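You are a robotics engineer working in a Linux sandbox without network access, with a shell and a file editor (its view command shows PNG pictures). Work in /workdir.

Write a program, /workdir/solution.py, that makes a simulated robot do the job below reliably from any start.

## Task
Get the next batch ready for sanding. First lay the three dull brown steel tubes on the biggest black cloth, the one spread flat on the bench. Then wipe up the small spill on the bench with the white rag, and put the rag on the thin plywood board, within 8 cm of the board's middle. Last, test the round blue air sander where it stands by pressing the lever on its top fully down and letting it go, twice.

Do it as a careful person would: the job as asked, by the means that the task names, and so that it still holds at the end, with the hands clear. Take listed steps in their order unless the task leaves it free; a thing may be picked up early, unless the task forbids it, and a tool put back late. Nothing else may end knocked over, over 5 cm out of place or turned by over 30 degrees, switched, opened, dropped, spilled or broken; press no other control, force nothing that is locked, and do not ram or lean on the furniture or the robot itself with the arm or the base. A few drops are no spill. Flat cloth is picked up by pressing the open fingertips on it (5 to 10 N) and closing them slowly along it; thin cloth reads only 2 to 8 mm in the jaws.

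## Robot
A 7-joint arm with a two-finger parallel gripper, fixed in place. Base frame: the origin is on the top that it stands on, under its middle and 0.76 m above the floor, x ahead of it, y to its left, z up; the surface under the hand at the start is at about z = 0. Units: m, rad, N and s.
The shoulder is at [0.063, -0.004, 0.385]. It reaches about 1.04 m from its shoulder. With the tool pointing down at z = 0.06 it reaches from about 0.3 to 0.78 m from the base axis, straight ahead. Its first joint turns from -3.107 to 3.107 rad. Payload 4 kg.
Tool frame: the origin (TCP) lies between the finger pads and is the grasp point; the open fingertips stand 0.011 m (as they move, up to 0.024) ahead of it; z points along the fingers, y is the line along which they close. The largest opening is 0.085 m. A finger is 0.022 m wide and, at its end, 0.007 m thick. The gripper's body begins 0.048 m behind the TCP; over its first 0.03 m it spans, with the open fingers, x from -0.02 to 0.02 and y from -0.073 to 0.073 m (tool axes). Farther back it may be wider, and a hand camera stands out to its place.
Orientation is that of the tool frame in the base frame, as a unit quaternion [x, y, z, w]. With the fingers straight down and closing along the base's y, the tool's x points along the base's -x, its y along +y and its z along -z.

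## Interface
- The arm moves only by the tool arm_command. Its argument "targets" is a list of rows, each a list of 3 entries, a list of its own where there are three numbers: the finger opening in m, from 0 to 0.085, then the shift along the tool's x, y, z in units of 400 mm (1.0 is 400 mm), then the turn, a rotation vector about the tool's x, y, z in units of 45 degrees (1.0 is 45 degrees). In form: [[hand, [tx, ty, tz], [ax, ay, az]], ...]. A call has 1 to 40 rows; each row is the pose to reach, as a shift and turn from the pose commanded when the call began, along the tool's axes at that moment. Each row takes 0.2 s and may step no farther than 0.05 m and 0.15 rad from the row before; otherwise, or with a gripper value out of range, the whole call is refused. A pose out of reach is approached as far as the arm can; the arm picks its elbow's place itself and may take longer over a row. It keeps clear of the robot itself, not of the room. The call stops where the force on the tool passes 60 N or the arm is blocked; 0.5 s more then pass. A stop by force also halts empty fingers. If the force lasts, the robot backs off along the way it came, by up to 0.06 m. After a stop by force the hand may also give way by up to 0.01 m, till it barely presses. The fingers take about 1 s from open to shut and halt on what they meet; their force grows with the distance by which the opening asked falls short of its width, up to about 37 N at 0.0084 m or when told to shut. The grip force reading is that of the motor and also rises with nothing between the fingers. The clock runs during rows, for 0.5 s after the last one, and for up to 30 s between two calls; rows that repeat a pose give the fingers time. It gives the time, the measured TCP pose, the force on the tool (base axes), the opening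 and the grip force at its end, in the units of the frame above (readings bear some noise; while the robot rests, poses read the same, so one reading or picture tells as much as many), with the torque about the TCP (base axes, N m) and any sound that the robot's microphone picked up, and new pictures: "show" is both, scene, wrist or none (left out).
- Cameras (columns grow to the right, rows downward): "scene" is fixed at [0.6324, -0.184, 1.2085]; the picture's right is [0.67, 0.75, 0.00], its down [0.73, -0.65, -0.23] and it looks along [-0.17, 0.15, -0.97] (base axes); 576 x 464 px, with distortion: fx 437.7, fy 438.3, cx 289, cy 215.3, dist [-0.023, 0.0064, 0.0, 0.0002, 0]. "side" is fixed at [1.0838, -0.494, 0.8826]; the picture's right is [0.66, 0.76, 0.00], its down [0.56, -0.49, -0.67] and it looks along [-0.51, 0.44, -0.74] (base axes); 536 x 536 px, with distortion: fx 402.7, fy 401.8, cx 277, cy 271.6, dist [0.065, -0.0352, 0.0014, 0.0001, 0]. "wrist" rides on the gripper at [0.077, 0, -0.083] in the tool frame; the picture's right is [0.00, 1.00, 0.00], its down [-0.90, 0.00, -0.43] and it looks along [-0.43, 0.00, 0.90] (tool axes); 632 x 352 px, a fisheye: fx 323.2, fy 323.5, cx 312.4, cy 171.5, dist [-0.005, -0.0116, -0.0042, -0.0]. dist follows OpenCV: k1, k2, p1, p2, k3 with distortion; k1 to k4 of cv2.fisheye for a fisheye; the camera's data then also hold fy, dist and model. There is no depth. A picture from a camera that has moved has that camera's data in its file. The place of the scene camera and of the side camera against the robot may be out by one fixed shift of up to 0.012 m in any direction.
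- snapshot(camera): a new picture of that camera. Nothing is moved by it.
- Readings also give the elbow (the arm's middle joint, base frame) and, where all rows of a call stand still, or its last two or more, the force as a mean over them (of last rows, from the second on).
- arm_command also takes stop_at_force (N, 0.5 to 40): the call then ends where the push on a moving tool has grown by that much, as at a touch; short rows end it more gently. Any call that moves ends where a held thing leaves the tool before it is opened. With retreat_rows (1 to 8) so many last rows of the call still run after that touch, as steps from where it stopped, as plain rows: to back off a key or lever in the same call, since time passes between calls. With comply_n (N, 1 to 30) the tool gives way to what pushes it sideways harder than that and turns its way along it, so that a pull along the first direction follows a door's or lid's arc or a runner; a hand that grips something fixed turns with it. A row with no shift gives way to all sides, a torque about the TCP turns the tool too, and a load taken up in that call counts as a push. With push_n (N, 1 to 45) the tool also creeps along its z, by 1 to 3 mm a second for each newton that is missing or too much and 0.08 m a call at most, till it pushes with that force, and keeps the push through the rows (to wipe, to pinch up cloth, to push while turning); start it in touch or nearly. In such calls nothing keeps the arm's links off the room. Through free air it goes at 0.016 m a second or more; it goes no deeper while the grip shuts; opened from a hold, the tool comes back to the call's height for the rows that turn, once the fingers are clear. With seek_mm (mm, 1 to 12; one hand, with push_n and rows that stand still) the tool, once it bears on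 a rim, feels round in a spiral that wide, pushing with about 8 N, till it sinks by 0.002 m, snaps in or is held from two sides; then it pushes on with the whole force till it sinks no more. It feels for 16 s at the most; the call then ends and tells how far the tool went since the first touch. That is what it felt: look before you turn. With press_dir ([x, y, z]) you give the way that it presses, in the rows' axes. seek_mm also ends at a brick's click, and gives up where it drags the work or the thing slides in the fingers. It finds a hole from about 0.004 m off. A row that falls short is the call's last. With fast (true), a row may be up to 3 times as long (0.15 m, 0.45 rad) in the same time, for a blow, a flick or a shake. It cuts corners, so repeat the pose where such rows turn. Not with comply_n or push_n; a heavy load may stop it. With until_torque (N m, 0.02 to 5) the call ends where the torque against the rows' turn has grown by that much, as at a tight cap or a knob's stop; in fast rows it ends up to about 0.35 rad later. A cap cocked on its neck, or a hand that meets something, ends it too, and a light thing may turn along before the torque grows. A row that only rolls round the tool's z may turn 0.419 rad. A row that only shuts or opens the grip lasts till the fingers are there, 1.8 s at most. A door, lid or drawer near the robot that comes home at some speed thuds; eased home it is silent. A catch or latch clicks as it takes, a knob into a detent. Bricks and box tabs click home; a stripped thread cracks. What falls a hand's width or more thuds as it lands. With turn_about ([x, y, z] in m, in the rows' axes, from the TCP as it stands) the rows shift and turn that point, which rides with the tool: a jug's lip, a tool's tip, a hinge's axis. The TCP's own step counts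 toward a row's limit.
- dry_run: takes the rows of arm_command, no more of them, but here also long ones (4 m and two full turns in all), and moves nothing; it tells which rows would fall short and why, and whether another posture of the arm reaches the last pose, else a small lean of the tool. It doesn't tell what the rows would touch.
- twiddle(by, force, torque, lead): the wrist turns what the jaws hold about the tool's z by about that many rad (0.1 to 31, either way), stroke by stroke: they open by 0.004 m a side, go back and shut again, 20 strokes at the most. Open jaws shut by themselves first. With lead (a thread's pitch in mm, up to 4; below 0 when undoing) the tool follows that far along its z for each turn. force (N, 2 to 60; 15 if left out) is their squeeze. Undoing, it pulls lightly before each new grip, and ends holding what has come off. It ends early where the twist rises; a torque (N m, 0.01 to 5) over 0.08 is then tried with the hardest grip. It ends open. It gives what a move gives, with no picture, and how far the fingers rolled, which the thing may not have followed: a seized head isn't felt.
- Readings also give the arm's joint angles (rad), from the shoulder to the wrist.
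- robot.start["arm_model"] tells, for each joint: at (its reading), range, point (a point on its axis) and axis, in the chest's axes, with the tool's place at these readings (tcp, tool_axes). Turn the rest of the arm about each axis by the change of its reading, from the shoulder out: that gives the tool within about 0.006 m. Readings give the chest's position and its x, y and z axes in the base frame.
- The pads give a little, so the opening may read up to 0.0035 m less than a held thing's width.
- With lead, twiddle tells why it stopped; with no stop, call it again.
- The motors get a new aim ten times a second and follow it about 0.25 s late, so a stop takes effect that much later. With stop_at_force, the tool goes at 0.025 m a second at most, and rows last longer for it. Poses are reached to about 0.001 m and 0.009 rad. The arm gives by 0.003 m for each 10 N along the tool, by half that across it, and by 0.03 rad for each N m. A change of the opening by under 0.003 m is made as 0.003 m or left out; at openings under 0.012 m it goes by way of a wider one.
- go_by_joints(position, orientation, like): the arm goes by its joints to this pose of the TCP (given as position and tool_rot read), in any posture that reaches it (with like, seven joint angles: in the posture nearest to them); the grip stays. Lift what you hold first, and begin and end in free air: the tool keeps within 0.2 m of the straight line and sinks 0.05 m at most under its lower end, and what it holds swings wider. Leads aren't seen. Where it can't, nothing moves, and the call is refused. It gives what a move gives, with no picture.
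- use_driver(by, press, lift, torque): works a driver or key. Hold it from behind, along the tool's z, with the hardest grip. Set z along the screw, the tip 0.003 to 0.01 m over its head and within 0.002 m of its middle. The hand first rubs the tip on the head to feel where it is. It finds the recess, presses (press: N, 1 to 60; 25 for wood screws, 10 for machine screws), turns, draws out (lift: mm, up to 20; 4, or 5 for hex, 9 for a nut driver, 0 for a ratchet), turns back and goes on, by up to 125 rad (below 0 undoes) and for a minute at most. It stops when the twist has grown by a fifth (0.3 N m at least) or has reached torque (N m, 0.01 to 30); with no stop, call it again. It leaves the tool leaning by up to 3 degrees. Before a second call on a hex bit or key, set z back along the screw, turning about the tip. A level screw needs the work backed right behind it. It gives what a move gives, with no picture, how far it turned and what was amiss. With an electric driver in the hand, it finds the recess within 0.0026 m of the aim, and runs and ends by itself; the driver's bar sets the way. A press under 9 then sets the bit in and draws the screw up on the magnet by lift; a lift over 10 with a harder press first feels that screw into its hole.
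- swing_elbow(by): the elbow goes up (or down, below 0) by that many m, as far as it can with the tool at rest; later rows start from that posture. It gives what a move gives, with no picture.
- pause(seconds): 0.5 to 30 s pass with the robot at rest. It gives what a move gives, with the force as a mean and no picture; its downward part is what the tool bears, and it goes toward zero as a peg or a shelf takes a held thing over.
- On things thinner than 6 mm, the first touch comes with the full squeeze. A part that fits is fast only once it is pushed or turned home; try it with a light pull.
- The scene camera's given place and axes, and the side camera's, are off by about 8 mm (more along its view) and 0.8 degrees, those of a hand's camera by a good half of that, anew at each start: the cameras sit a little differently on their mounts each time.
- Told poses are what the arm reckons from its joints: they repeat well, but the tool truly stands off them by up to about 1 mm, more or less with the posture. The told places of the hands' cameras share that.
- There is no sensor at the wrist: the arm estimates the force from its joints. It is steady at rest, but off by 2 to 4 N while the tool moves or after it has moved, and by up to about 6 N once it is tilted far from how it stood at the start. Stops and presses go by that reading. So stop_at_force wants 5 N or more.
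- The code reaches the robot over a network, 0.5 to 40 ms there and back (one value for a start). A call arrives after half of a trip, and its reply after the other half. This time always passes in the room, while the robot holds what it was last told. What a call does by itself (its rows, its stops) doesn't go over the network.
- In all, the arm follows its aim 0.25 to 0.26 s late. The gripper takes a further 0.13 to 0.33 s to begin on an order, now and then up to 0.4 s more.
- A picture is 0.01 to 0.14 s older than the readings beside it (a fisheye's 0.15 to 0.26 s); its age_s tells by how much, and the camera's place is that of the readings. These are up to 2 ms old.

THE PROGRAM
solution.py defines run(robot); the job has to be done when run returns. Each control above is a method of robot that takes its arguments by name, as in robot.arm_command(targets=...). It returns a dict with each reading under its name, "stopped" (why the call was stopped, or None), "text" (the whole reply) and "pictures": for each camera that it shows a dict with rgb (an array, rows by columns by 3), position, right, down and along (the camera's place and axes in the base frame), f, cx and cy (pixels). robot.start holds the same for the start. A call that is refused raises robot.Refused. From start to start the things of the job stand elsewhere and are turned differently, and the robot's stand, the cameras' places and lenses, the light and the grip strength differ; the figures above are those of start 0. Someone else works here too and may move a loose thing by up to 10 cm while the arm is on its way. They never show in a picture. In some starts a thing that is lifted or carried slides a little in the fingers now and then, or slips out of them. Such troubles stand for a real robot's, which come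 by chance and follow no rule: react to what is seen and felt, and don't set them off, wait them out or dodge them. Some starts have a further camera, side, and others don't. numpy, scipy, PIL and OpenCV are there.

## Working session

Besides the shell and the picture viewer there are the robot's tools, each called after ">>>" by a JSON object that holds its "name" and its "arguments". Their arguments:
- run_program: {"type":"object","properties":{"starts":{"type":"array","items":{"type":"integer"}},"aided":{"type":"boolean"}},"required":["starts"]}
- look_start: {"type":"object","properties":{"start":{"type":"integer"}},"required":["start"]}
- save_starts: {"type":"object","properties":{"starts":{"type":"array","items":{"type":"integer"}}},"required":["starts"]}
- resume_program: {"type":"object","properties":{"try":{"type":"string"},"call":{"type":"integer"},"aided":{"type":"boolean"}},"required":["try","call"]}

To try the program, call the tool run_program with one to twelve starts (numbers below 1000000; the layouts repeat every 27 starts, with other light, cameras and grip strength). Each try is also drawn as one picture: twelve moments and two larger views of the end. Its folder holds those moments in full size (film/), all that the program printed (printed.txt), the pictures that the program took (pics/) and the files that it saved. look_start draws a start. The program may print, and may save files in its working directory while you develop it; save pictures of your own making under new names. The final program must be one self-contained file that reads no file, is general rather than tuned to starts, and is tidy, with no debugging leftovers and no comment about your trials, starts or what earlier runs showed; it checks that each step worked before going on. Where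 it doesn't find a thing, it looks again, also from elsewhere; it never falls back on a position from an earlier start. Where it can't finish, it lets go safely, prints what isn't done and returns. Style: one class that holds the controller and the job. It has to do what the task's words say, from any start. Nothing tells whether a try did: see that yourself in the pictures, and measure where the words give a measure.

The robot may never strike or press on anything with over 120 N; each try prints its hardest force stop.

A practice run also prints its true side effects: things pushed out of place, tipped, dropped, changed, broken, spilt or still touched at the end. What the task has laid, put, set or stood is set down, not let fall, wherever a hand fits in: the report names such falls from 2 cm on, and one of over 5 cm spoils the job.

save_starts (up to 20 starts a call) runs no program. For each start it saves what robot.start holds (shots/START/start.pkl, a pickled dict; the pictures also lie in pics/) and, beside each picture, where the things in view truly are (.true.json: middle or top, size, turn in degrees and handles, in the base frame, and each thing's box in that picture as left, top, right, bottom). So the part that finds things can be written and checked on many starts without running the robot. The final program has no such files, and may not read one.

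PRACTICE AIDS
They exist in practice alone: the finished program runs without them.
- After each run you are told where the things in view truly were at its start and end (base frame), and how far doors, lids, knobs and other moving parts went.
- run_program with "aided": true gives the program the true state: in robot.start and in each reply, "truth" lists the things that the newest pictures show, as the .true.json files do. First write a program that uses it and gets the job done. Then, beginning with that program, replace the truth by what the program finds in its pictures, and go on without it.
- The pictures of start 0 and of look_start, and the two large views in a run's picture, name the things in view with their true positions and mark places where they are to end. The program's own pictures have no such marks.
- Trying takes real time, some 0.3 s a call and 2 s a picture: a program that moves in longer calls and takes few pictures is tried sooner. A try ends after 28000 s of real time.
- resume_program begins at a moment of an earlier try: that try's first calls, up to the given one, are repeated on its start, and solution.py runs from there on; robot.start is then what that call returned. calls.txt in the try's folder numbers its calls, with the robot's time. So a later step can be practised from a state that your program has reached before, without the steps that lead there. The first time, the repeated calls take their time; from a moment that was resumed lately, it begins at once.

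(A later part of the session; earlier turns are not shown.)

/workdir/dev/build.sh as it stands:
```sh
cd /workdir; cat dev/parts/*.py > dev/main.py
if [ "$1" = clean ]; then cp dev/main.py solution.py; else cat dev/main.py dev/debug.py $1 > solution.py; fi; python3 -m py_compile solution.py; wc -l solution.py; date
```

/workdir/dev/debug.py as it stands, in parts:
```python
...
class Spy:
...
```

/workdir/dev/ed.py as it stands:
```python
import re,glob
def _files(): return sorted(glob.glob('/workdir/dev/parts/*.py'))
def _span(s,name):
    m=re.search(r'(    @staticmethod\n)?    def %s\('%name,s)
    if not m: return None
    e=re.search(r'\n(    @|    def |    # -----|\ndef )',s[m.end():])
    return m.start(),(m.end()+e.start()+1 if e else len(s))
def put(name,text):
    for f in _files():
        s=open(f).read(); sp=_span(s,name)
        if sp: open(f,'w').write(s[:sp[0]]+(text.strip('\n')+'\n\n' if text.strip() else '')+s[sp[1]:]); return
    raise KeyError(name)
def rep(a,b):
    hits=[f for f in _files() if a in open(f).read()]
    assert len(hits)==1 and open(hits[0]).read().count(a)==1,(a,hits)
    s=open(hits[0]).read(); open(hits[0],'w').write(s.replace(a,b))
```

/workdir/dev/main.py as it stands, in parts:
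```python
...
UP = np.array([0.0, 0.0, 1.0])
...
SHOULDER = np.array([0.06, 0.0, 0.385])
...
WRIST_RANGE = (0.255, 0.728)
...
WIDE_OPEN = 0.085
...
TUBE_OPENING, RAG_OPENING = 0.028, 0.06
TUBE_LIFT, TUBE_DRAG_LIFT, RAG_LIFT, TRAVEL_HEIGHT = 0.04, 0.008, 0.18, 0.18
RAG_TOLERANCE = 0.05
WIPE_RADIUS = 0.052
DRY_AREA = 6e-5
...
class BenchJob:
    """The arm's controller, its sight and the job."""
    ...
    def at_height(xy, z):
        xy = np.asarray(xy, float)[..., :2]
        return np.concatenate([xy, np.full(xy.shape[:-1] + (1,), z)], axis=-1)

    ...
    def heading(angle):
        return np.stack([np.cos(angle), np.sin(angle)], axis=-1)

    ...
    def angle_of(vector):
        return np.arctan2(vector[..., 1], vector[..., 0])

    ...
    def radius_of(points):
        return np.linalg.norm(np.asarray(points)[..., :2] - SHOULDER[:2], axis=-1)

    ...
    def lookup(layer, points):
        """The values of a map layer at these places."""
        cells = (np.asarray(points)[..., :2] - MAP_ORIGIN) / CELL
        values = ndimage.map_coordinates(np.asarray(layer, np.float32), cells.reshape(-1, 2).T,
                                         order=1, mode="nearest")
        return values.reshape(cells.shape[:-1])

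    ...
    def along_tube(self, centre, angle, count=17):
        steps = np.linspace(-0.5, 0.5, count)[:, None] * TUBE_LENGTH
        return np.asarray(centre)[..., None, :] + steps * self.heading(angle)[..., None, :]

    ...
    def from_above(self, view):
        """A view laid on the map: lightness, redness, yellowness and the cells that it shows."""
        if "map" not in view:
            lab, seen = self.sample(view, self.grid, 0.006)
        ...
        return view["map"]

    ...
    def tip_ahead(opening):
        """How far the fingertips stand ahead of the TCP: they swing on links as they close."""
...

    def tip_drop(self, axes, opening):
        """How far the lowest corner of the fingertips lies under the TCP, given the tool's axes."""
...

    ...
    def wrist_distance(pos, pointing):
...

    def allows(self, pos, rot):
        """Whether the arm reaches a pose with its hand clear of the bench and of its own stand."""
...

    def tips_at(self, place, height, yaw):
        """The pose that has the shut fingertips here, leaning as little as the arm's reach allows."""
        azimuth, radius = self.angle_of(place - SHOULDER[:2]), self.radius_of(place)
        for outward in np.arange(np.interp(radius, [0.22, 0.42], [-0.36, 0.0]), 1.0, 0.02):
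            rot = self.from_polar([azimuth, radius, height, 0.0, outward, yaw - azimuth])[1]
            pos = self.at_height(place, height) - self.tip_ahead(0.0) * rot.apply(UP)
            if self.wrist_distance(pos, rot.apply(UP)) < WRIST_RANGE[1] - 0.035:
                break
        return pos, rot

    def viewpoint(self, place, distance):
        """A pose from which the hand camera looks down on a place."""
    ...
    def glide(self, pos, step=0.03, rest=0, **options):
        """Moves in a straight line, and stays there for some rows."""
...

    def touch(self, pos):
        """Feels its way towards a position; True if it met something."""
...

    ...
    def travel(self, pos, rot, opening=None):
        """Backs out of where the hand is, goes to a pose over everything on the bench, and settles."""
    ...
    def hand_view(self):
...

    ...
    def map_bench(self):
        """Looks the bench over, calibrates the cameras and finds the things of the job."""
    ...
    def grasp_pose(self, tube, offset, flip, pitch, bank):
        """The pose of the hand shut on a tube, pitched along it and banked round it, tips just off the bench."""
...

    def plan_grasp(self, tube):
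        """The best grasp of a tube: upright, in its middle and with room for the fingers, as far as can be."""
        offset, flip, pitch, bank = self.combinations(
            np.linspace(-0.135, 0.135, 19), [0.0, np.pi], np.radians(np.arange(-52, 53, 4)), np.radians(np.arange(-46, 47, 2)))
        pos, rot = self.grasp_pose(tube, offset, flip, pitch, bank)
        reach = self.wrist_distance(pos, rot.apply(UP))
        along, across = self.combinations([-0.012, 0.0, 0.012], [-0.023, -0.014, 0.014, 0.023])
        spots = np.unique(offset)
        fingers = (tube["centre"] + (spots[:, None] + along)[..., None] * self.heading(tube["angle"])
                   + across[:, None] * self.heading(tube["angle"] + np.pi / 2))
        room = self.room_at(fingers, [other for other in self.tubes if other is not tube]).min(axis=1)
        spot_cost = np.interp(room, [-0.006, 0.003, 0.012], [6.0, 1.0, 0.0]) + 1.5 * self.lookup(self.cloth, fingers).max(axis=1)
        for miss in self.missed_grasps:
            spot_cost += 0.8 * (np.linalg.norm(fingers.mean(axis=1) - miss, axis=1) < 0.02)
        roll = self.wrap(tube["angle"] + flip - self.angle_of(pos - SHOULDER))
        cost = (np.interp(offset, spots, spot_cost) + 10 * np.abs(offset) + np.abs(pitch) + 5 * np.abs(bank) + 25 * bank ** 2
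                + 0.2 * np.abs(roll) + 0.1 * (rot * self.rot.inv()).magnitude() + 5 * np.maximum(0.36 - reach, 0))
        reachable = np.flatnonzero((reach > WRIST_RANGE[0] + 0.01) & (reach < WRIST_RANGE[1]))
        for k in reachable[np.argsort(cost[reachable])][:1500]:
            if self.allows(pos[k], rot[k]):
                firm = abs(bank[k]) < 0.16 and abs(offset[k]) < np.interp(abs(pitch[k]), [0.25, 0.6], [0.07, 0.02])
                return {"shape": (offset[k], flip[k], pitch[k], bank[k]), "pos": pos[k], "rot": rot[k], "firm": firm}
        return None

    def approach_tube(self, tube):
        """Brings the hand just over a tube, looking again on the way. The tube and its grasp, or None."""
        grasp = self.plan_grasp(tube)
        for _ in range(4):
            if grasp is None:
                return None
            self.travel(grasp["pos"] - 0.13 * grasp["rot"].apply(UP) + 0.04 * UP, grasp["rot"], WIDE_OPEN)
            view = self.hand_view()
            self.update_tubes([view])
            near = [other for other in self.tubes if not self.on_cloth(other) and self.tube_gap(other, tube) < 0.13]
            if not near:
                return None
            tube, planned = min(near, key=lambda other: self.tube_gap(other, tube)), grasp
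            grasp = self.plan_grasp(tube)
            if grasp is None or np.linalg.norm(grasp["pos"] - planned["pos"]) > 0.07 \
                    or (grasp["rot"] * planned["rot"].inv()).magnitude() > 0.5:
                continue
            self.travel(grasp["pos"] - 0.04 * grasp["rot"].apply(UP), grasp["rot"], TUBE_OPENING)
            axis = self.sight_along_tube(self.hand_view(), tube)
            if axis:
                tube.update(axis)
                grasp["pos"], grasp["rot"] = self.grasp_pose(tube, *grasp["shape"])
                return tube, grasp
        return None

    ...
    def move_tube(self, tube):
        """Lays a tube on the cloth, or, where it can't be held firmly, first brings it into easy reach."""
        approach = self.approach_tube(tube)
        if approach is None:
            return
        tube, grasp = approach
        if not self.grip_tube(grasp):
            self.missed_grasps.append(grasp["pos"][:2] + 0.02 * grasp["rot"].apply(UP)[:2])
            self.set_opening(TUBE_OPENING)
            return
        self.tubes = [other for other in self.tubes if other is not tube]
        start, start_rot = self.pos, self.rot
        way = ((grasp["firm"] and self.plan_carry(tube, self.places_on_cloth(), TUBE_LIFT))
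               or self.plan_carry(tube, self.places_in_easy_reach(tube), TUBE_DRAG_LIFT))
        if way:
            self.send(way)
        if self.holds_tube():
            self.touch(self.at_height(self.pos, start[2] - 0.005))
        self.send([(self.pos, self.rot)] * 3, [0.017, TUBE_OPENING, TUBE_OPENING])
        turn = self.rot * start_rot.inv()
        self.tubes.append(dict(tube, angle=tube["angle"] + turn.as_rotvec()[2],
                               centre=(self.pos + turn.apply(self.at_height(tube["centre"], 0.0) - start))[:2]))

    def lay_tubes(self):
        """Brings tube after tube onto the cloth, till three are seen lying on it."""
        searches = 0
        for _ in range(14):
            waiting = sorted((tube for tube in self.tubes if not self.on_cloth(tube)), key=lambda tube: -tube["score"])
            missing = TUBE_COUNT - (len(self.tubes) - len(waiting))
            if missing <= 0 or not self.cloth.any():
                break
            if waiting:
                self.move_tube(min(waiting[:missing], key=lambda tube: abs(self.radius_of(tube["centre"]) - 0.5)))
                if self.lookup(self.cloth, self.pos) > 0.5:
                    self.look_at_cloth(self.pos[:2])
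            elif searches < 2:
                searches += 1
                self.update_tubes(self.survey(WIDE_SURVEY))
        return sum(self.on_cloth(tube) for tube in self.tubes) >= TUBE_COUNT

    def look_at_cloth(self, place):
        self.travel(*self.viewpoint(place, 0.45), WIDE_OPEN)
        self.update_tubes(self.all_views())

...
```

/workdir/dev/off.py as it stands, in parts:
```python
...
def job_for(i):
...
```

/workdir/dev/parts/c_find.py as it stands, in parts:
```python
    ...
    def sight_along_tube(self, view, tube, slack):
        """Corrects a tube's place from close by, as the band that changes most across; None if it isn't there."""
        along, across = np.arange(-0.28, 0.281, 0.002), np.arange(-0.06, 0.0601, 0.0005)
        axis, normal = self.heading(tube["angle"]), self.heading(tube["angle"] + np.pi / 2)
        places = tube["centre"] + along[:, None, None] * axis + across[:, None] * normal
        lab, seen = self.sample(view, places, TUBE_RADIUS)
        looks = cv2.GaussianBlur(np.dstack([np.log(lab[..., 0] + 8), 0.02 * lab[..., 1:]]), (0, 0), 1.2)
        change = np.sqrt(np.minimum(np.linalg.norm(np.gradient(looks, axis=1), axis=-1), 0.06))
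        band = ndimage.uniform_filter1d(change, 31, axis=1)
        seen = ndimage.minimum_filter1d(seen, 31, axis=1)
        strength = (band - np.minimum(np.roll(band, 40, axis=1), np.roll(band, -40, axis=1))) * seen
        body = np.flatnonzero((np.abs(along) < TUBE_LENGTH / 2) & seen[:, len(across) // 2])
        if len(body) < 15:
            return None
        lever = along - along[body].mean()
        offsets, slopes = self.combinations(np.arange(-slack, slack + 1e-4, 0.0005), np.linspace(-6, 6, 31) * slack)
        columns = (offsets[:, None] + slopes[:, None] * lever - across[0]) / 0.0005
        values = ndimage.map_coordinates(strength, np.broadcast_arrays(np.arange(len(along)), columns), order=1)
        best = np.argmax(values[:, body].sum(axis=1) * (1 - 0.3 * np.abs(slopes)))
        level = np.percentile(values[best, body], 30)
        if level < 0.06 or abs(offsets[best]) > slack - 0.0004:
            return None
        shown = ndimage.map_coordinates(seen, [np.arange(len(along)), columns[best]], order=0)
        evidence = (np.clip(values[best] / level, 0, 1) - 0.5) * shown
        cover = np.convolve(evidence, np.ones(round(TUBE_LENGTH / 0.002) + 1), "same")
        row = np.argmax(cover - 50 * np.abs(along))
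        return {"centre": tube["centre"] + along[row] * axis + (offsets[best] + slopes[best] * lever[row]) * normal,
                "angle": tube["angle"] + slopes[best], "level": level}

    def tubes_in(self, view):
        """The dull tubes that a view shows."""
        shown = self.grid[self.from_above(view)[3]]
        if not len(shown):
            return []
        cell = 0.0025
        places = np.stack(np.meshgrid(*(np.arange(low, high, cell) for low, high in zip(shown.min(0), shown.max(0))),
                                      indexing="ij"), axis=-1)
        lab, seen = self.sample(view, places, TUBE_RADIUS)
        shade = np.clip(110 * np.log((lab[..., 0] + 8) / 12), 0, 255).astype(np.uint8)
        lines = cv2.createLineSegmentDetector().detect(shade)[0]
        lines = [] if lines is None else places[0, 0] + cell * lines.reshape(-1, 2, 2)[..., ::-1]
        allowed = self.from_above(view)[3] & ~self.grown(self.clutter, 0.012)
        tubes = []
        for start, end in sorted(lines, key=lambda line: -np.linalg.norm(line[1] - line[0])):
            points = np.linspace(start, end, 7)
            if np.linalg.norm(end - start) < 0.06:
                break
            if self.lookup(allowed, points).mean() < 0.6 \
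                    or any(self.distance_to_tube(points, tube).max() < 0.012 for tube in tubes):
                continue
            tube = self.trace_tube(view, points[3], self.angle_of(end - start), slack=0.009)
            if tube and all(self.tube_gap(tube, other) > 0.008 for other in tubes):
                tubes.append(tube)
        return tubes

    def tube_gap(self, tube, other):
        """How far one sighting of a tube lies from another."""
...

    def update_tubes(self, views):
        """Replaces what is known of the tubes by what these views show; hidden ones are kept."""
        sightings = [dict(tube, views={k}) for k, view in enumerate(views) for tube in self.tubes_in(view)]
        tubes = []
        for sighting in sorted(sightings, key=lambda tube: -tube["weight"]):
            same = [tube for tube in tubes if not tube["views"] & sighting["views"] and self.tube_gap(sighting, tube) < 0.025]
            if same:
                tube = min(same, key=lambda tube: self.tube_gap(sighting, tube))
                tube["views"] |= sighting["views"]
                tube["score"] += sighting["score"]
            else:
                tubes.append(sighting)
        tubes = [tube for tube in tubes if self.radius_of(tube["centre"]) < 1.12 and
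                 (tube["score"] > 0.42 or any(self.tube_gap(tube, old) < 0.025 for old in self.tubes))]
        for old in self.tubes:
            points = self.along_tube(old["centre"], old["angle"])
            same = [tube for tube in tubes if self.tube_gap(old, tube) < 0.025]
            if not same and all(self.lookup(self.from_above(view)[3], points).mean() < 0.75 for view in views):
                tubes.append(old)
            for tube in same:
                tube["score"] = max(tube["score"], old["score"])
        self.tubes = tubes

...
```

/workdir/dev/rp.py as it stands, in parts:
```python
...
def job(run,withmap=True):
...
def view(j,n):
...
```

View /workdir/view/a.jpg

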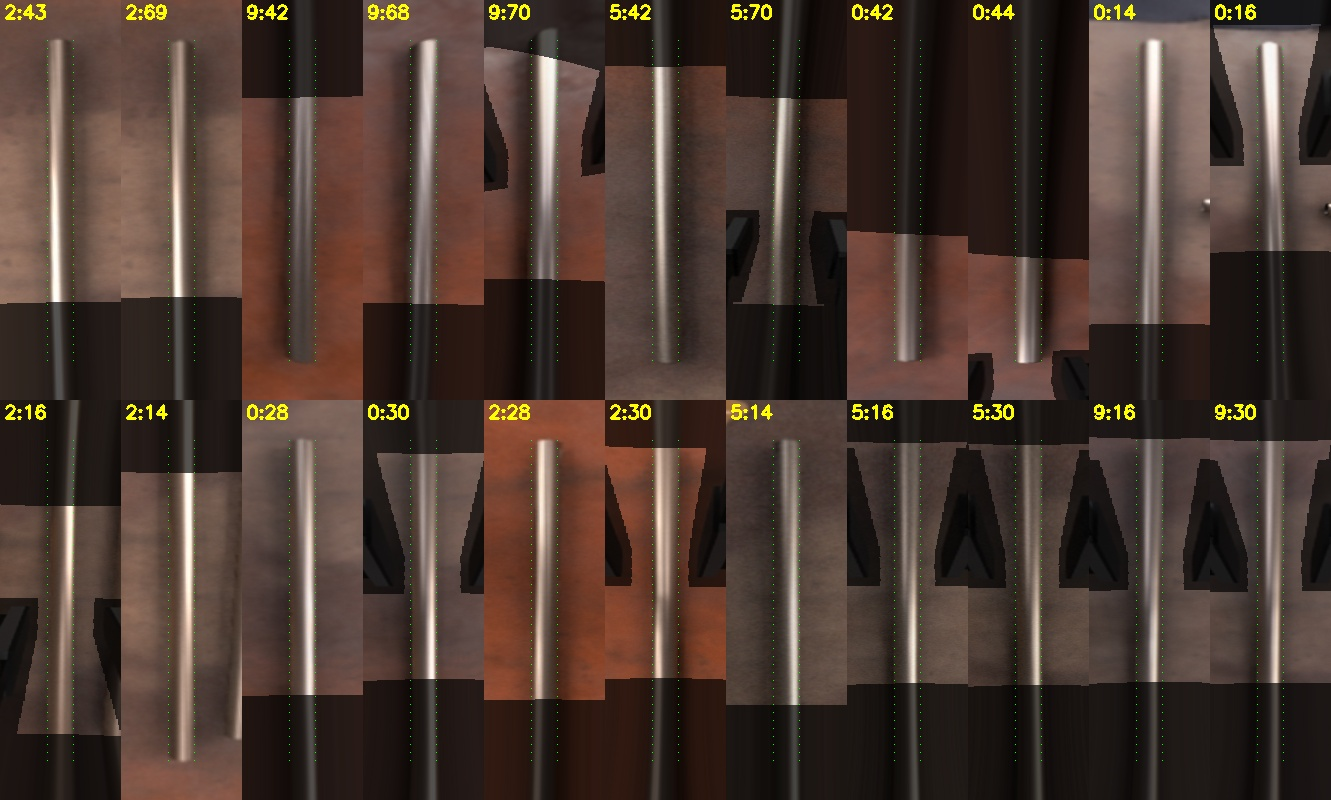

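```bash
cd /workdir/dev && python3 - <<'EOF'
from ed import *
rep('''        band = ndimage.uniform_filter1d(change, 31, axis=1)
''','''        band = ndimage.uniform_filter1d(np.where(seen, change, 0.08), 31, axis=1)
''')
rep('if len(body) < 15:','if len(body) < 30:')
rep(', "level": level}','}')
rep('''        lines = [] if lines is None else places[0, 0] + cell * lines.reshape(-1, 2, 2)[..., ::-1]
''','''        lines = [] if lines is None else list(places[0, 0] + cell * lines.reshape(-1, 2, 2)[..., ::-1])
        lines += [self.along_tube(tube["centre"], tube["angle"], 2) for tube in self.tubes]
''')
put('update_tubes','''
    def shows(self, view, tube):
        return self.lookup(self.from_above(view)[3], self.along_tube(tube["centre"], tube["angle"])).mean() > 0.75

    def update_tubes(self, views):
        """Replaces what is known of the tubes by what these views agree on; hidden ones are kept."""
        sightings = [dict(tube, views={k}) for k, view in enumerate(views) for tube in self.tubes_in(view)]
        merged = []
        for sighting in sorted(sightings, key=lambda tube: -tube["weight"]):
            same = [tube for tube in merged
                    if not tube["views"] & sighting["views"] and self.tube_gap(sighting, tube) < 0.025]
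            if same:
                tube = min(same, key=lambda tube: self.tube_gap(sighting, tube))
                tube["views"] |= sighting["views"]
                tube["score"] += sighting["score"]
            else:
                merged.append(sighting)
        tubes = []
        for tube in merged:
            tube["score"] /= 0.5 + sum(k in tube["views"] or self.shows(view, tube) for k, view in enumerate(views))
            known = [old["score"] for old in self.tubes if self.tube_gap(tube, old) < 0.025]
            tube["score"] = max([tube["score"]] + known)
            if tube["score"] > 0.22 and self.radius_of(tube["centre"]) < 1.15:
                tubes.append(tube)
        self.tubes = tubes + [old for old in self.tubes if not any(self.shows(view, old) for view in views)
                              and all(self.tube_gap(old, tube) >= 0.025 for tube in tubes)]
''')
rep('np.radians(np.arange(-46, 47, 2))','np.radians(np.arange(-18, 19, 2))')
put('approach_tube','''
    def correct_tube(self, tube, slack):
        """Takes a look at the tube under the hand and notes its place; False if it isn't there."""
        line = self.sight_along_tube(self.hand_view(), tube, slack)
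        tube.update(line or {})
        return line is not None

    def approach_tube(self, tube, grasp):
        """Brings the hand just over a tube, looking again on the way; the corrected grasp, or None."""
        self.travel(grasp["pos"] - 0.13 * grasp["rot"].apply(UP) + 0.04 * UP, grasp["rot"], WIDE_OPEN)
        if not self.correct_tube(tube, 0.016):
            return None
        grasp = self.plan_grasp(tube, grasp["shape"])
        if grasp is None:
            return None
        self.travel(grasp["pos"] - 0.04 * grasp["rot"].apply(UP), grasp["rot"], TUBE_OPENING)
        if not self.correct_tube(tube, 0.009):
            return None
        grasp["pos"], grasp["rot"] = self.grasp_pose(tube, *grasp["shape"])
        return grasp

    def rake_tube(self, tube):
        """Sets the shut fingertips down behind a tube that lies too far out to grasp, and draws it in."""
        points = self.along_tube(tube["centre"], tube["angle"], 33)[5:-5]
        spot = points[np.argmin(self.radius_of(points) + 0.25 * np.linalg.norm(points - tube["centre"], axis=1))]
        azimuth = self.angle_of(spot - SHOULDER[:2])
        self.travel(*self.viewpoint(spot, 0.3), WIDE_OPEN)
        if not self.correct_tube(tube, 0.016):
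            return
        axis, outward = self.heading(tube["angle"]), self.heading(tube["angle"] + np.pi / 2)
        outward *= np.sign(outward @ self.heading(azimuth))
        behind = tube["centre"] + ((spot - tube["centre"]) @ axis) * axis + RAKE_GAP * outward
        pos, rot = self.tips_at(behind, 0.0, azimuth, reserve=0.0)
        pos[2] = self.tip_drop(rot.as_matrix(), 0.0)
        if not self.allows(pos, rot) or not self.travel(pos + 0.025 * UP - 0.02 * rot.apply(UP), rot, 0.0):
            return
        self.glide(pos + 0.012 * UP)
        self.touch(pos - 0.004 * UP)
        draw = np.clip(self.radius_of(spot) - 0.78, 0.04, 0.14)
        self.glide(self.pos + 0.002 * UP)
        start = self.pos
        self.glide(start - self.at_height((draw + 0.008) * outward, 0.0), step=0.005, stop_at_force=8.0)
        tube["centre"] = tube["centre"] + (self.pos - start)[:2] + 0.008 * outward
        self.glide(self.pos + self.at_height(0.006 * outward, 0.035))
''')
rep('''    def plan_grasp(self, tube):
''','''    def plan_grasp(self, tube, like=None):
''')
rep('''        reachable = np.flatnonzero(''','''        if like is not None:
            cost += 10 * (flip != like[1]) + 10 * np.maximum(np.abs(offset - like[0]) - 0.03, 0)
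        reachable = np.flatnonzero(''')
rep('''        approach = self.approach_tube(tube)
        if approach is None:
            return
        tube, grasp = approach
''','''        grasp = self.plan_grasp(tube)
        if grasp is None:
            self.rake_tube(tube)
            return
        grasp = self.approach_tube(tube, grasp)
        if grasp is None:
            return
''')
rep('''        self.tubes.append(dict(tube, angle=tube["angle"] + turn.as_rotvec()[2],
                               centre=(self.pos + turn.apply(self.at_height(tube["centre"], 0.0) - start))[:2]))
''','''        tube["angle"] += turn.as_rotvec()[2]
        tube["centre"] = (self.pos + turn.apply(self.at_height(tube["centre"], 0.0) - start))[:2]
        self.tubes.append(tube)
''')
rep('''                self.move_tube(min(waiting[:missing], key=lambda tube: abs(self.radius_of(tube["centre"]) - 0.5)))
                if self.lookup(self.cloth, self.pos) > 0.5:
                    self.look_at_cloth(self.pos[:2])
''','''                tube = min(waiting[:missing], key=lambda tube: abs(self.radius_of(tube["centre"]) - 0.5))
                self.move_tube(tube)
                self.look_for_tubes(tube["centre"])
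''')
rep('def look_at_cloth(','def look_for_tubes(')
rep('def tips_at(self, place, height, yaw):','def tips_at(self, place, height, yaw, reserve=0.035):')
rep('''            pos = self.at_height(place, height) - self.tip_ahead(0.0) * rot.apply(UP)
            if self.wrist_distance(pos, rot.apply(UP)) < WRIST_RANGE[1] - 0.035:''','''            pos = self.at_height(place, height) - self.tip_ahead(0.0) * rot.apply(UP)
            if self.wrist_distance(pos, rot.apply(UP)) < WRIST_RANGE[1] - reserve:''')
rep('[-0.36, 0.0]), 1.0, 0.02)','[-0.36, 0.0]), 1.2, 0.02)')
EOF
cat > t7.py <<'EOF'
from rp import *
for r in sorted(glob.glob('/workdir/runs/00[67]_*')):
    j=job(r); j.tubes=[]; j.update_tubes([view(j,n) for n in j.R if n<=12]); print(r[-11:],[round(float(t['score']),2) for t in j.tubes])
for r,a,b in (('007_start2',44,67),('007_start2',74,99),('007_start9',43,66),('007_start5',43,66),('007_start2',24,26),('007_start2',39,41),('007_start0',62,64),('007_start5',78,80),('007_start9',38,40)):
    j=job(r); j.tubes=[]; j.update_tubes([view(j,n) for n in j.R if a<=n<=b]); print(r[-11:],[round(float(t['score']),2) for t in j.tubes])
EOF
python3 t7.py
cat > x_rake.py <<'EOF'
def run(robot):
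    spy=Spy(robot); j=spy.job=BenchJob(spy); j.map_bench()
    tube=max(j.tubes,key=lambda t:j.radius_of(t['centre']))
    j.rake_tube(tube); j.look_for_tubes(tube['centre'])
EOF
cd ..; bash dev/build.sh dev/x_rake.py
```

```text
/006_start1 [0.72, 0.8, 0.56]
006_start11 [0.67, 0.56, 0.63]
006_start17 [0.72, 0.57, 0.47]
/006_start2 [0.75, 0.55, 0.63]
006_start20 [0.83, 0.64, 0.51]
006_start22 [0.78, 0.79, 0.71]
006_start33 [0.64, 0.71, 0.75]
/006_start9 [0.78, 0.71, 0.52]
/007_start0 [0.64, 0.66, 0.42]
/007_start2 [0.76, 0.58, 0.63]
/007_start5 [0.8, 0.65, 0.69]
/007_start9 [0.83, 0.72, 0.52]
007_start2 [0.62, 0.7, 0.79]
007_start2 [0.62, 0.68, 0.76]
007_start9 [0.74, 0.61, 0.57]
007_start5 [0.71, 0.79, 0.79]
007_start2 [0.64, 0.6, 0.62]
007_start2 [0.61, 0.67, 0.72]
007_start0 [0.76, 0.47, 0.39]
007_start5 [0.74, 0.69, 0.67]
007_start9 [0.71, 0.55, 0.61]
1358 solution.py
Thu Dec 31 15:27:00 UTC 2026
```

>>> {"name": "run_program", "arguments": {"starts": [9,8], "aided": true}}

```text
start 9: the program crashed; ended at 24 s after 14 calls; force stops 0; side effects: none; picture: runs/008_start9/film.png
truly, at the start (base frame, m): dull steel tube middle [0.948, 0.198, 0.006], turned -77.0 degrees; black work cloth middle [0.404, 0.318, 0.001], its own corners [[0.051, 0.54, 0.001], [0.105, 0.115, 0.001], [0.733, 0.19, 0.001], [0.725, 0.548, 0.001]], 100% lying open; dull steel tube middle [0.53, -0.02, 0.006], turned 0.0 degrees; dull steel tube middle [0.587, -0.07, 0.006], turned 0.0 degrees; white rag middle [0.278, 0.115, 0.011], its own corners [[0.121, 0.116, 0.002], [0.2, 0.057, 0.001], [0.452, 0.034, 0.001], [0.335, 0.219, 0.001]], 90% lying open; plywood offcut middle [0.55, -0.25, 0.005], turned 0.0 degrees; sander lever middle [0.18, -0.271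, 0.107], turned to -11.0 degrees (shut -11.0, open 1.0); sanding block middle [0.35, -0.24, 0.015], turned -10.0 degrees
truly, at the end (base frame, m): dull steel tube middle [0.948, 0.198, 0.006], turned -77.0 degrees; black work cloth middle [0.404, 0.318, 0.001], its own corners [[0.051, 0.54, 0.001], [0.105, 0.115, 0.001], [0.733, 0.19, 0.001], [0.725, 0.548, 0.001]], 100% lying open; dull steel tube middle [0.53, -0.02, 0.006], turned 0.0 degrees; dull steel tube middle [0.587, -0.07, 0.006], turned 0.0 degrees; white rag middle [0.278, 0.115, 0.011], its own corners [[0.121, 0.116, 0.002], [0.2, 0.057, 0.001], [0.452, 0.034, 0.001], [0.335, 0.219, 0.001]], 90% lying open; plywood offcut middle [0.55, -0.25, 0.005], turned 0.0 degrees; sander lever middle [0.18, -0.271, 0.107], turned to -11.0 degrees (shut -11.0, open 1.0)
truly, parts that move: sander lever turns from -11 (shut) to 1 (open) degrees: -11 at the start, -11 to -11 on the way, -11 at the end; red air valve turns from 90 (shut) to 0 (open) degrees: 0 at the start, 0 to 0 on the way, 0 at the end; pressure knob turns from 0 (shut) to 270 (open) degrees: 210 at the start, 210 to 210 on the way, 210 at the end
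#1 travel<survey t=4.3 p=[0.3675, -0.3869, 0.4752] F=[-1.4, 0.0, -2.1] w=0.0851 q=[-0.5, 0.3, 0.5, 1.3, -0.2, 1.4, 0.2] 
#3 look all_views<survey<map_bench
#5 travel<survey t=7.6 p=[0.6443, 0.0005, 0.4768] F=[-1.0, 0.2, -1.1] w=0.0851 q=[0.1, 0.4, 0.2, 1.1, -0.1, 1.3, 0.1] 
#7 look all_views<survey<map_bench
#9 travel<survey t=11.0 p=[0.3852, 0.4107, 0.4773] F=[-0.1, 0.0, -2.0] w=0.0851 q=[0.8, 0.4, -0.1, 1.2, 0.1, 1.4, -0.0] 
#11 look all_views<survey<map_bench
   > find board {'centre': [0.5617, -0.2541], 'whole': 1.0, 'area': 0.0327, 'score': 1.2478}
   > find rag {'centre': [0.3128, 0.1167], 'whole': 1.0, 'area': 0.0426, 'score': 0.7414}
   > find spill {'centre': [0.3359, -0.0741], 'whole': 1.0, 'area': 0.003, 'score': 1.082}
   > find sander {'centre': [0.2048, -0.2664], 'whole': 1.0, 'area': 0.0054, 'score': 1.0725}
   > update_tubes  [[0.5889, -0.0648, 179.6, 0.8], [0.5311, -0.0148, 179.9, 0.7], [0.9525, 0.2032, 102.5, 0.5]]
   > map_bench  [[0.008, 0.008, 0.0], [-0.0005, -0.0024, -0.0065], [0.008, 0.012, 0.0]]
#13 travel<rake_tube t=23.8 p=[0.8764, 0.1861, 0.1845] F=[-1.1, 0.7, -1.6] w=0.0851 q=[0.2, 1.1, 0.1, 0.8, -0.1, 0.7, 0.0] 
#14 look hand_view<correct_tube<rake_tube
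   > sight_along_tube  {'centre': [0.9476, 0.2021], 'angle': 1.7956}
Traceback (most recent call last):
  File "solution.py", line 1358, in run
    j.rake_tube(tube); j.look_for_tubes(tube['centre'])
    ~~~~~~~~~~~^^^^^^
  File "solution.py", line 910, in rake_tube
    behind = tube["centre"] + ((spot - tube["centre"]) @ axis) * axis + RAKE_GAP * outward
                                                                        ^^^^^^^^
NameError: name 'RAKE_GAP' is not defined

start 8: the program crashed; ended at 23 s after 14 calls; force stops 0; side effects: none; picture: runs/008_start8/film.png
truly, at the start (base frame, m): dull steel tube middle [0.99, 0.06, 0.006], turned -56.0 degrees; black work cloth middle [0.454, 0.318, 0.001], its own corners [[0.101, 0.54, 0.001], [0.155, 0.115, 0.001], [0.783, 0.19, 0.001], [0.775, 0.548, 0.001]], 100% lying open; dull steel tube middle [0.58, -0.02, 0.006], turned 0.0 degrees; dull steel tube middle [0.637, -0.07, 0.006], turned 0.0 degrees; white rag middle [0.328, 0.115, 0.011], its own corners [[0.171, 0.116, 0.002], [0.25, 0.057, 0.001], [0.502, 0.034, 0.001], [0.385, 0.219, 0.001]], 90% lying open; plywood offcut middle [0.6, -0.25, 0.005], turned 0.0 degrees; sander lever middle [0.23, -0.271, 0.107], turned to -11.0 degrees (shut -11.0, open 1.0); sanding block middle [0.4, -0.24, 0.015], turned -10.0 degrees; air sander middle [0.23, -0.284, 0.058], turned -90.0 degrees; sander pad middle [0.23, -0.26, 0.008], turned to -0.0 degrees (shut 0.0, open 360.0); used P240 sanding disc middle [0.23, -0.26, 0.0], turned -90.0 degrees; pressure knob middle [0.586, -0.623, 0.218], turned to 210.0 degrees (shut 0.0, open 270.0)
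truly, at the end (base frame, m): dull steel tube middle [0.99, 0.06, 0.006], turned -56.0 degrees; black work cloth middle [0.454, 0.318, 0.001], its own corners [[0.101, 0.54, 0.001], [0.155, 0.115, 0.001], [0.783, 0.19, 0.001], [0.775, 0.548, 0.001]], 100% lying open; dull steel tube middle [0.58, -0.02, 0.006], turned 0.0 degrees; dull steel tube middle [0.637, -0.07, 0.006], turned 0.0 degrees; white rag middle [0.328, 0.115, 0.011], its own corners [[0.171, 0.116, 0.002], [0.25, 0.057, 0.001], [0.502, 0.034, 0.001], [0.385, 0.219, 0.001]], 90% lying open; plywood offcut middle [0.6, -0.25, 0.005], turned 0.0 degrees; sander lever middle [0.23, -0.271, 0.107], turned to -11.0 degrees (shut -11.0, open 1.0)
truly, parts that move: sander lever turns from -11 (shut) to 1 (open) degrees: -11 at the start, -11 to -11 on the way, -11 at the end; sander pad turns from 0 (shut) to 360 (open) degrees: -0 at the start, -0 to -0 on the way, -0 at the end; pressure knob turns from 0 (shut) to 270 (open) degrees: 210 at the start, 210 to 210 on the way, 210 at the end; red air valve turns from 90 (shut) to 0 (open) degrees: 0 at the start, 0 to 0 on the way, 0 at the end
#1 travel<survey t=4.3 p=[0.3669, -0.3865, 0.4763] F=[-0.2, 1.9, -1.9] w=0.085 q=[-0.7, 0.3, 0.3, 1.3, -0.1, 1.4, 0.1] 
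#3 look all_views<survey<map_bench
#5 travel<survey t=7.7 p=[0.6447, 0.0006, 0.4771] F=[-0.7, 2.5, -0.9] w=0.085 q=[-0.0, 0.4, -0.1, 1.1, 0.0, 1.3, -0.0] 
#7 look all_views<survey<map_bench
#9 travel<survey t=11.1 p=[0.3851, 0.4107, 0.4765] F=[-0.6, 0.0, -0.4] w=0.085 q=[0.7, 0.4, -0.4, 1.2, 0.2, 1.4, -0.1] 
#11 look all_views<survey<map_bench
   > find board {'centre': [0.6115, -0.2517], 'whole': 1.0, 'area': 0.0326, 'score': 1.2009}
   > find rag {'centre': [0.3697, 0.1147], 'whole': 1.0, 'area': 0.0423, 'score': 0.7467}
   > find spill {'centre': [0.3887, -0.0785], 'whole': 1.0, 'area': 0.0032, 'score': 1.1407}
   > find sander {'centre': [0.2601, -0.2701], 'whole': 1.0, 'area': 0.0042, 'score': 1.2071}
   > update_tubes  [[0.6413, -0.066, 0.5, 0.7], [0.5819, -0.017, 0.7, 0.6], [0.9897, 0.0654, 123.6, 0.7]]
   > map_bench  [[0.04, 0.016, 0.0], [0.0029, 0.0019, -0.0039], [0.016, 0.0, 0.0]]
#13 travel<rake_tube t=23.2 p=[0.8691, 0.1459, 0.1896] F=[-0.6, 3.4, -1.0] w=0.085 q=[0.1, 1.2, -0.1, 0.7, 0.2, 0.9, -0.1] 
#14 look hand_view<correct_tube<rake_tube
   > sight_along_tube  {'centre': [0.9931, 0.0604], 'angle': -0.9721}
Traceback (most recent call last):
  File "solution.py", line 1358, in run
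    j.rake_tube(tube); j.look_for_tubes(tube['centre'])
    ~~~~~~~~~~~^^^^^^
  File "solution.py", line 910, in rake_tube
    behind = tube["centre"] + ((spot - tube["centre"]) @ axis) * axis + RAKE_GAP * outward
                                                                        ^^^^^^^^
NameError: name 'RAKE_GAP' is not defined
```

```bash
cd /workdir/dev && grep -q "^RAKE_GAP" parts/a_head.py || python3 - <<'EOF'
from ed import *
rep('RAG_TOLERANCE = 0.05\n','RAKE_GAP = 0.03\nRAG_TOLERANCE = 0.05\n')
EOF
cd /workdir/dev; cat > lint.py <<'EOF'
import ast,builtins,re
s=open('/workdir/dev/main.py').read(); t=ast.parse(s)
glob={n.id for x in t.body if isinstance(x,ast.Assign) for tg in x.targets for n in ast.walk(tg) if isinstance(n,ast.Name)}
known=glob|{'np','cv2','ndimage','Rotation','BenchJob'}|set(dir(builtins))
C=[x for x in t.body if isinstance(x,ast.ClassDef)][0]
M={f.name for f in C.body if isinstance(f,ast.FunctionDef)}
A={n.attr for n in ast.walk(C) if isinstance(n,ast.Attribute) and isinstance(n.ctx,ast.Store)}
for f in C.body:
    if not isinstance(f,ast.FunctionDef): continue
    st={n.id for n in ast.walk(f) if isinstance(n,ast.Name) and isinstance(n.ctx,ast.Store)}|{n.arg for n in ast.walk(f) if isinstance(n,ast.arg)}|{n.name for n in ast.walk(f) if isinstance(n,ast.FunctionDef) and n is not f}
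    ld={n.id for n in ast.walk(f) if isinstance(n,ast.Name) and isinstance(n.ctx,ast.Load)}
    if ld-st-known: print('UNDEFINED',f.name,ld-st-known)
    if st-ld-{'_'}: print('unused',f.name,st-ld-{'_'})
U=set(re.findall(r'self\.(\w+)',s))
if U-M-A: print('UNDEFINED attr',U-M-A)
if M-U-{'run','__init__'}: print('unused methods',M-U-{'run','__init__'})
print(*[f'unused const {g}' for g in glob if len(re.findall(r'\b%s\b'%g,s))<2])
EOF
grep -q lint build.sh || echo 'python3 dev/lint.py' >> build.sh; cd ..; bash dev/build.sh dev/x_rake.py
```

```text
1359 solution.py
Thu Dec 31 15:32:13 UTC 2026
unused rags_in {'seen'}
unused tubes_in {'seen'}
UNDEFINED run {'refusal'}
unused const FOREARM unused const UPPER_ARM
```

>>> {"name": "run_program", "arguments": {"starts": [9,8], "aided": true}}

```text
start 9: the program ran to its end; ended at 40 s after 24 calls; force stops 0; side effects: none; picture: runs/009_start9/film.png
truly, at the start (base frame, m): dull steel tube middle [0.948, 0.198, 0.006], turned -77.0 degrees; black work cloth middle [0.404, 0.318, 0.001], its own corners [[0.051, 0.54, 0.001], [0.105, 0.115, 0.001], [0.733, 0.19, 0.001], [0.725, 0.548, 0.001]], 100% lying open; dull steel tube middle [0.53, -0.02, 0.006], turned 0.0 degrees; dull steel tube middle [0.587, -0.07, 0.006], turned 0.0 degrees; white rag middle [0.278, 0.115, 0.011], its own corners [[0.121, 0.116, 0.002], [0.2, 0.057, 0.001], [0.452, 0.034, 0.001], [0.335, 0.219, 0.001]], 90% lying open; plywood offcut middle [0.55, -0.25, 0.005], turned 0.0 degrees; sander lever middle [0.18, -0.271, 0.107], turned to -11.0 degrees (shut -11.0, open 1.0); sanding block middle [0.35, -0.24, 0.015], turned -10.0 degrees
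truly, at the end (base frame, m): dull steel tube middle [0.814, 0.183, 0.006], turned -96.0 degrees; black work cloth middle [0.404, 0.318, 0.001], its own corners [[0.051, 0.54, 0.001], [0.105, 0.115, 0.001], [0.733, 0.19, 0.001], [0.725, 0.548, 0.001]], 100% lying open; dull steel tube middle [0.53, -0.02, 0.006], turned 0.0 degrees; dull steel tube middle [0.587, -0.07, 0.006], turned 0.0 degrees; white rag middle [0.278, 0.115, 0.011], its own corners [[0.121, 0.116, 0.002], [0.2, 0.057, 0.001], [0.452, 0.034, 0.001], [0.335, 0.219, 0.001]], 90% lying open; plywood offcut middle [0.55, -0.25, 0.005], turned 0.0 degrees; sander lever middle [0.18, -0.271, 0.107], turned to -11.0 degrees (shut -11.0, open 1.0)
truly, parts that move: sander lever turns from -11 (shut) to 1 (open) degrees: -11 at the start, -11 to -11 on the way, -11 at the end; red air valve turns from 90 (shut) to 0 (open) degrees: 0 at the start, 0 to 0 on the way, 0 at the end; pressure knob turns from 0 (shut) to 270 (open) degrees: 210 at the start, 210 to 210 on the way, 210 at the end
#1 travel<survey t=4.3 p=[0.3672, -0.387, 0.4753] F=[-1.6, 0.2, -2.5] w=0.0851 q=[-0.5, 0.3, 0.5, 1.3, -0.2, 1.4, 0.2] 
#3 look all_views<survey<map_bench
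#5 travel<survey t=8.3 p=[0.6443, -0.0006, 0.477] F=[-0.6, -0.3, -0.7] w=0.0851 q=[0.1, 0.4, 0.2, 1.1, -0.1, 1.3, 0.1] 
#7 look all_views<survey<map_bench
#9 travel<survey t=11.6 p=[0.3857, 0.4099, 0.4768] F=[-1.0, -0.8, -1.2] w=0.0851 q=[0.8, 0.4, -0.1, 1.2, 0.0, 1.3, -0.0] 
#11 look all_views<survey<map_bench
   > find board {'centre': [0.561, -0.2546], 'whole': 1.0, 'area': 0.0324, 'score': 1.2471}
   > find rag {'centre': [0.3128, 0.1167], 'whole': 1.0, 'area': 0.0426, 'score': 0.7414}
   > find spill {'centre': [0.3354, -0.0749], 'whole': 1.0, 'area': 0.0031, 'score': 1.0815}
   > find sander {'centre': [0.2047, -0.2663], 'whole': 1.0, 'area': 0.0054, 'score': 1.0824}
   > update_tubes  [[0.5889, -0.0651, 179.8, 0.8], [0.5311, -0.0155, 0.0, 0.7], [0.9525, 0.2032, 102.5, 0.5]]
   > map_bench  [[0.008, 0.004, 0.0], [-0.0005, -0.0022, -0.0065], [0.008, 0.012, 0.0]]
#13 travel<rake_tube t=23.9 p=[0.8767, 0.1873, 0.1851] F=[-0.3, 1.0, -1.2] w=0.0851 q=[0.2, 1.1, 0.1, 0.8, -0.1, 0.7, 0.1] 
#14 look hand_view<correct_tube<rake_tube
   > sight_along_tube  {'centre': [0.9486, 0.2024], 'angle': 1.7893}
#15 travel<rake_tube t=26.2 p=[0.9493, 0.2025, 0.0652] F=[-3.0, 0.5, -2.8] w=0.0 q=[0.2, 1.5, 0.1, 0.6, -0.1, 0.3, 0.1] 
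#16 glide<rake_tube t=27.3 p=[0.9622, 0.2052, 0.0375] F=[-3.4, 0.9, 0.0] w=0.0 q=[0.2, 1.6, 0.1, 0.4, -0.1, 0.4, 0.0] 
#17 glide<touch t=28.6 p=[0.9633, 0.2059, 0.0249] F=[-2.0, 1.1, 2.0] w=0.0 q=[0.2, 1.6, 0.1, 0.3, -0.1, 0.4, 0.0] 
#18 glide<rake_tube t=29.3 p=[0.9632, 0.2059, 0.0249] F=[-0.7, 1.6, 1.8] w=0.0 q=[0.2, 1.6, 0.1, 0.3, -0.1, 0.4, 0.0] 
#19 glide<rake_tube t=35.6 p=[0.8228, 0.1747, 0.025] F=[2.0, 2.8, 2.0] w=0.0 q=[0.2, 1.3, -0.0, 1.3, -0.1, -0.2, 0.1] 
#20 glide<rake_tube t=36.5 p=[0.8274, 0.1754, 0.0582] F=[-1.6, -0.5, -1.8] w=0.0 q=[0.2, 1.2, -0.0, 1.3, -0.1, -0.1, 0.1] 
#21 travel<look_for_tubes t=39.8 p=[0.7844, 0.1657, 0.3454] F=[-2.3, 0.5, 0.0] w=0.0851 q=[0.2, 0.9, 0.1, 0.7, -0.1, 1.2, 0.0] 
#23 look all_views<look_for_tubes<run
   > update_tubes  [[0.814, 0.1852, 83.6, 0.4], [0.5907, -0.0659, 179.5, 0.8], [0.5328, -0.0153, 179.5, 0.7]]

start 8: the program ran to its end; ended at 38 s after 24 calls; force stops 0; side effects: none; picture: runs/009_start8/film.png
truly, at the start (base frame, m): dull steel tube middle [0.99, 0.06, 0.006], turned -56.0 degrees; black work cloth middle [0.454, 0.318, 0.001], its own corners [[0.101, 0.54, 0.001], [0.155, 0.115, 0.001], [0.783, 0.19, 0.001], [0.775, 0.548, 0.001]], 100% lying open; dull steel tube middle [0.58, -0.02, 0.006], turned 0.0 degrees; dull steel tube middle [0.637, -0.07, 0.006], turned 0.0 degrees; white rag middle [0.328, 0.115, 0.011], its own corners [[0.171, 0.116, 0.002], [0.25, 0.057, 0.001], [0.502, 0.034, 0.001], [0.385, 0.219, 0.001]], 90% lying open; plywood offcut middle [0.6, -0.25, 0.005], turned 0.0 degrees; sander lever middle [0.23, -0.271, 0.107], turned to -11.0 degrees (shut -11.0, open 1.0); sanding block middle [0.4, -0.24, 0.015], turned -10.0 degrees; air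 sander middle [0.23, -0.284, 0.058], turned -90.0 degrees; sander pad middle [0.23, -0.26, 0.008], turned to -0.0 degrees (shut 0.0, open 360.0); used P240 sanding disc middle [0.23, -0.26, 0.0], turned -90.0 degrees; pressure knob middle [0.586, -0.623, 0.218], turned to 210.0 degrees (shut 0.0, open 270.0)
truly, at the end (base frame, m): dull steel tube middle [0.944, 0.022, 0.006], turned -36.0 degrees; black work cloth middle [0.454, 0.318, 0.001], its own corners [[0.101, 0.54, 0.001], [0.155, 0.115, 0.001], [0.783, 0.19, 0.001], [0.775, 0.548, 0.001]], 100% lying open; dull steel tube middle [0.58, -0.02, 0.006], turned 0.0 degrees; dull steel tube middle [0.637, -0.07, 0.006], turned 0.0 degrees; white rag middle [0.328, 0.115, 0.011], its own corners [[0.171, 0.116, 0.002], [0.25, 0.057, 0.001], [0.502, 0.034, 0.001], [0.385, 0.219, 0.001]], 90% lying open; plywood offcut middle [0.6, -0.25, 0.005], turned 0.0 degrees; sander lever middle [0.23, -0.271, 0.107], turned to -11.0 degrees (shut -11.0, open 1.0)
truly, parts that move: sander lever turns from -11 (shut) to 1 (open) degrees: -11 at the start, -11 to -11 on the way, -11 at the end; sander pad turns from 0 (shut) to 360 (open) degrees: -0 at the start, -0 to -0 on the way, -0 at the end; pressure knob turns from 0 (shut) to 270 (open) degrees: 210 at the start, 210 to 210 on the way, 210 at the end; red air valve turns from 90 (shut) to 0 (open) degrees: 0 at the start, 0 to 0 on the way, 0 at the end
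#1 travel<survey t=4.3 p=[0.3668, -0.3866, 0.4763] F=[0.3, 1.7, -1.2] w=0.085 q=[-0.7, 0.3, 0.3, 1.3, -0.1, 1.4, 0.1] 
#3 look all_views<survey<map_bench
#5 travel<survey t=7.7 p=[0.6445, 0.0005, 0.4766] F=[-0.1, 1.9, -1.3] w=0.085 q=[-0.0, 0.4, -0.1, 1.1, 0.0, 1.3, -0.0] 
#7 look all_views<survey<map_bench
#9 travel<survey t=11.1 p=[0.3855, 0.4105, 0.4766] F=[-1.4, 1.1, -0.2] w=0.085 q=[0.7, 0.4, -0.4, 1.2, 0.2, 1.4, -0.1] 
#11 look all_views<survey<map_bench
   > find board {'centre': [0.6115, -0.2509], 'whole': 1.0, 'area': 0.0328, 'score': 1.1997}
   > find rag {'centre': [0.3697, 0.1147], 'whole': 1.0, 'area': 0.0423, 'score': 0.7467}
   > find spill {'centre': [0.3878, -0.0796], 'whole': 1.0, 'area': 0.0033, 'score': 1.1404}
   > find sander {'centre': [0.26, -0.2699], 'whole': 1.0, 'area': 0.0042, 'score': 1.2659}
   > update_tubes  [[0.6421, -0.0666, 0.5, 0.7], [0.5828, -0.0173, 0.6, 0.6], [0.9897, 0.0654, 123.6, 0.7]]
   > map_bench  [[0.04, 0.016, 0.0], [0.0029, 0.0021, -0.0039], [0.016, 0.0, 0.0]]
#13 travel<rake_tube t=23.6 p=[0.8685, 0.1469, 0.1903] F=[0.1, 2.5, -1.8] w=0.085 q=[0.1, 1.2, -0.1, 0.7, 0.2, 0.8, -0.1] 
#14 look hand_view<correct_tube<rake_tube
   > sight_along_tube  {'centre': [0.9935, 0.0607], 'angle': -0.9721}
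#15 travel<rake_tube t=25.9 p=[0.9276, 0.1684, 0.0676] F=[0.5, 1.9, 0.5] w=0.0 q=[0.2, 1.4, -0.1, 0.6, 0.2, 0.5, -0.1] 
#16 glide<rake_tube t=26.9 p=[0.9392, 0.171, 0.0387] F=[-1.7, 2.2, -0.1] w=0.0 q=[0.2, 1.5, -0.1, 0.4, 0.2, 0.6, -0.1] 
#17 glide<touch t=28.2 p=[0.94, 0.1704, 0.0255] F=[-2.1, 3.1, 3.3] w=0.0 q=[0.2, 1.6, -0.1, 0.3, 0.2, 0.6, -0.1] 
#18 glide<rake_tube t=28.9 p=[0.9403, 0.1705, 0.0255] F=[-1.1, 2.8, 2.2] w=0.0 q=[0.2, 1.6, -0.1, 0.3, 0.2, 0.6, -0.1] 
#19 glide<rake_tube t=34.0 p=[0.8478, 0.1076, 0.0256] F=[0.5, 4.1, 3.0] w=0.0 q=[0.1, 1.3, -0.1, 1.1, 0.2, 0.1, -0.1] 
#20 glide<rake_tube t=35.0 p=[0.8527, 0.112, 0.0585] F=[-1.0, 1.1, 0.1] w=0.0 q=[0.1, 1.2, -0.1, 1.1, 0.2, 0.2, -0.1] 
#21 travel<look_for_tubes t=38.0 p=[0.8337, 0.0018, 0.3393] F=[-0.9, 1.9, 0.4] w=0.085 q=[-0.1, 0.9, -0.1, 0.8, 0.1, 1.0, -0.1] 
#23 look all_views<look_for_tubes<run
   > update_tubes  [[0.948, 0.0245, 144.2, 0.6], [0.6469, -0.069, 1.0, 0.7], [0.5797, -0.0149, 0.0, 0.6]]
```

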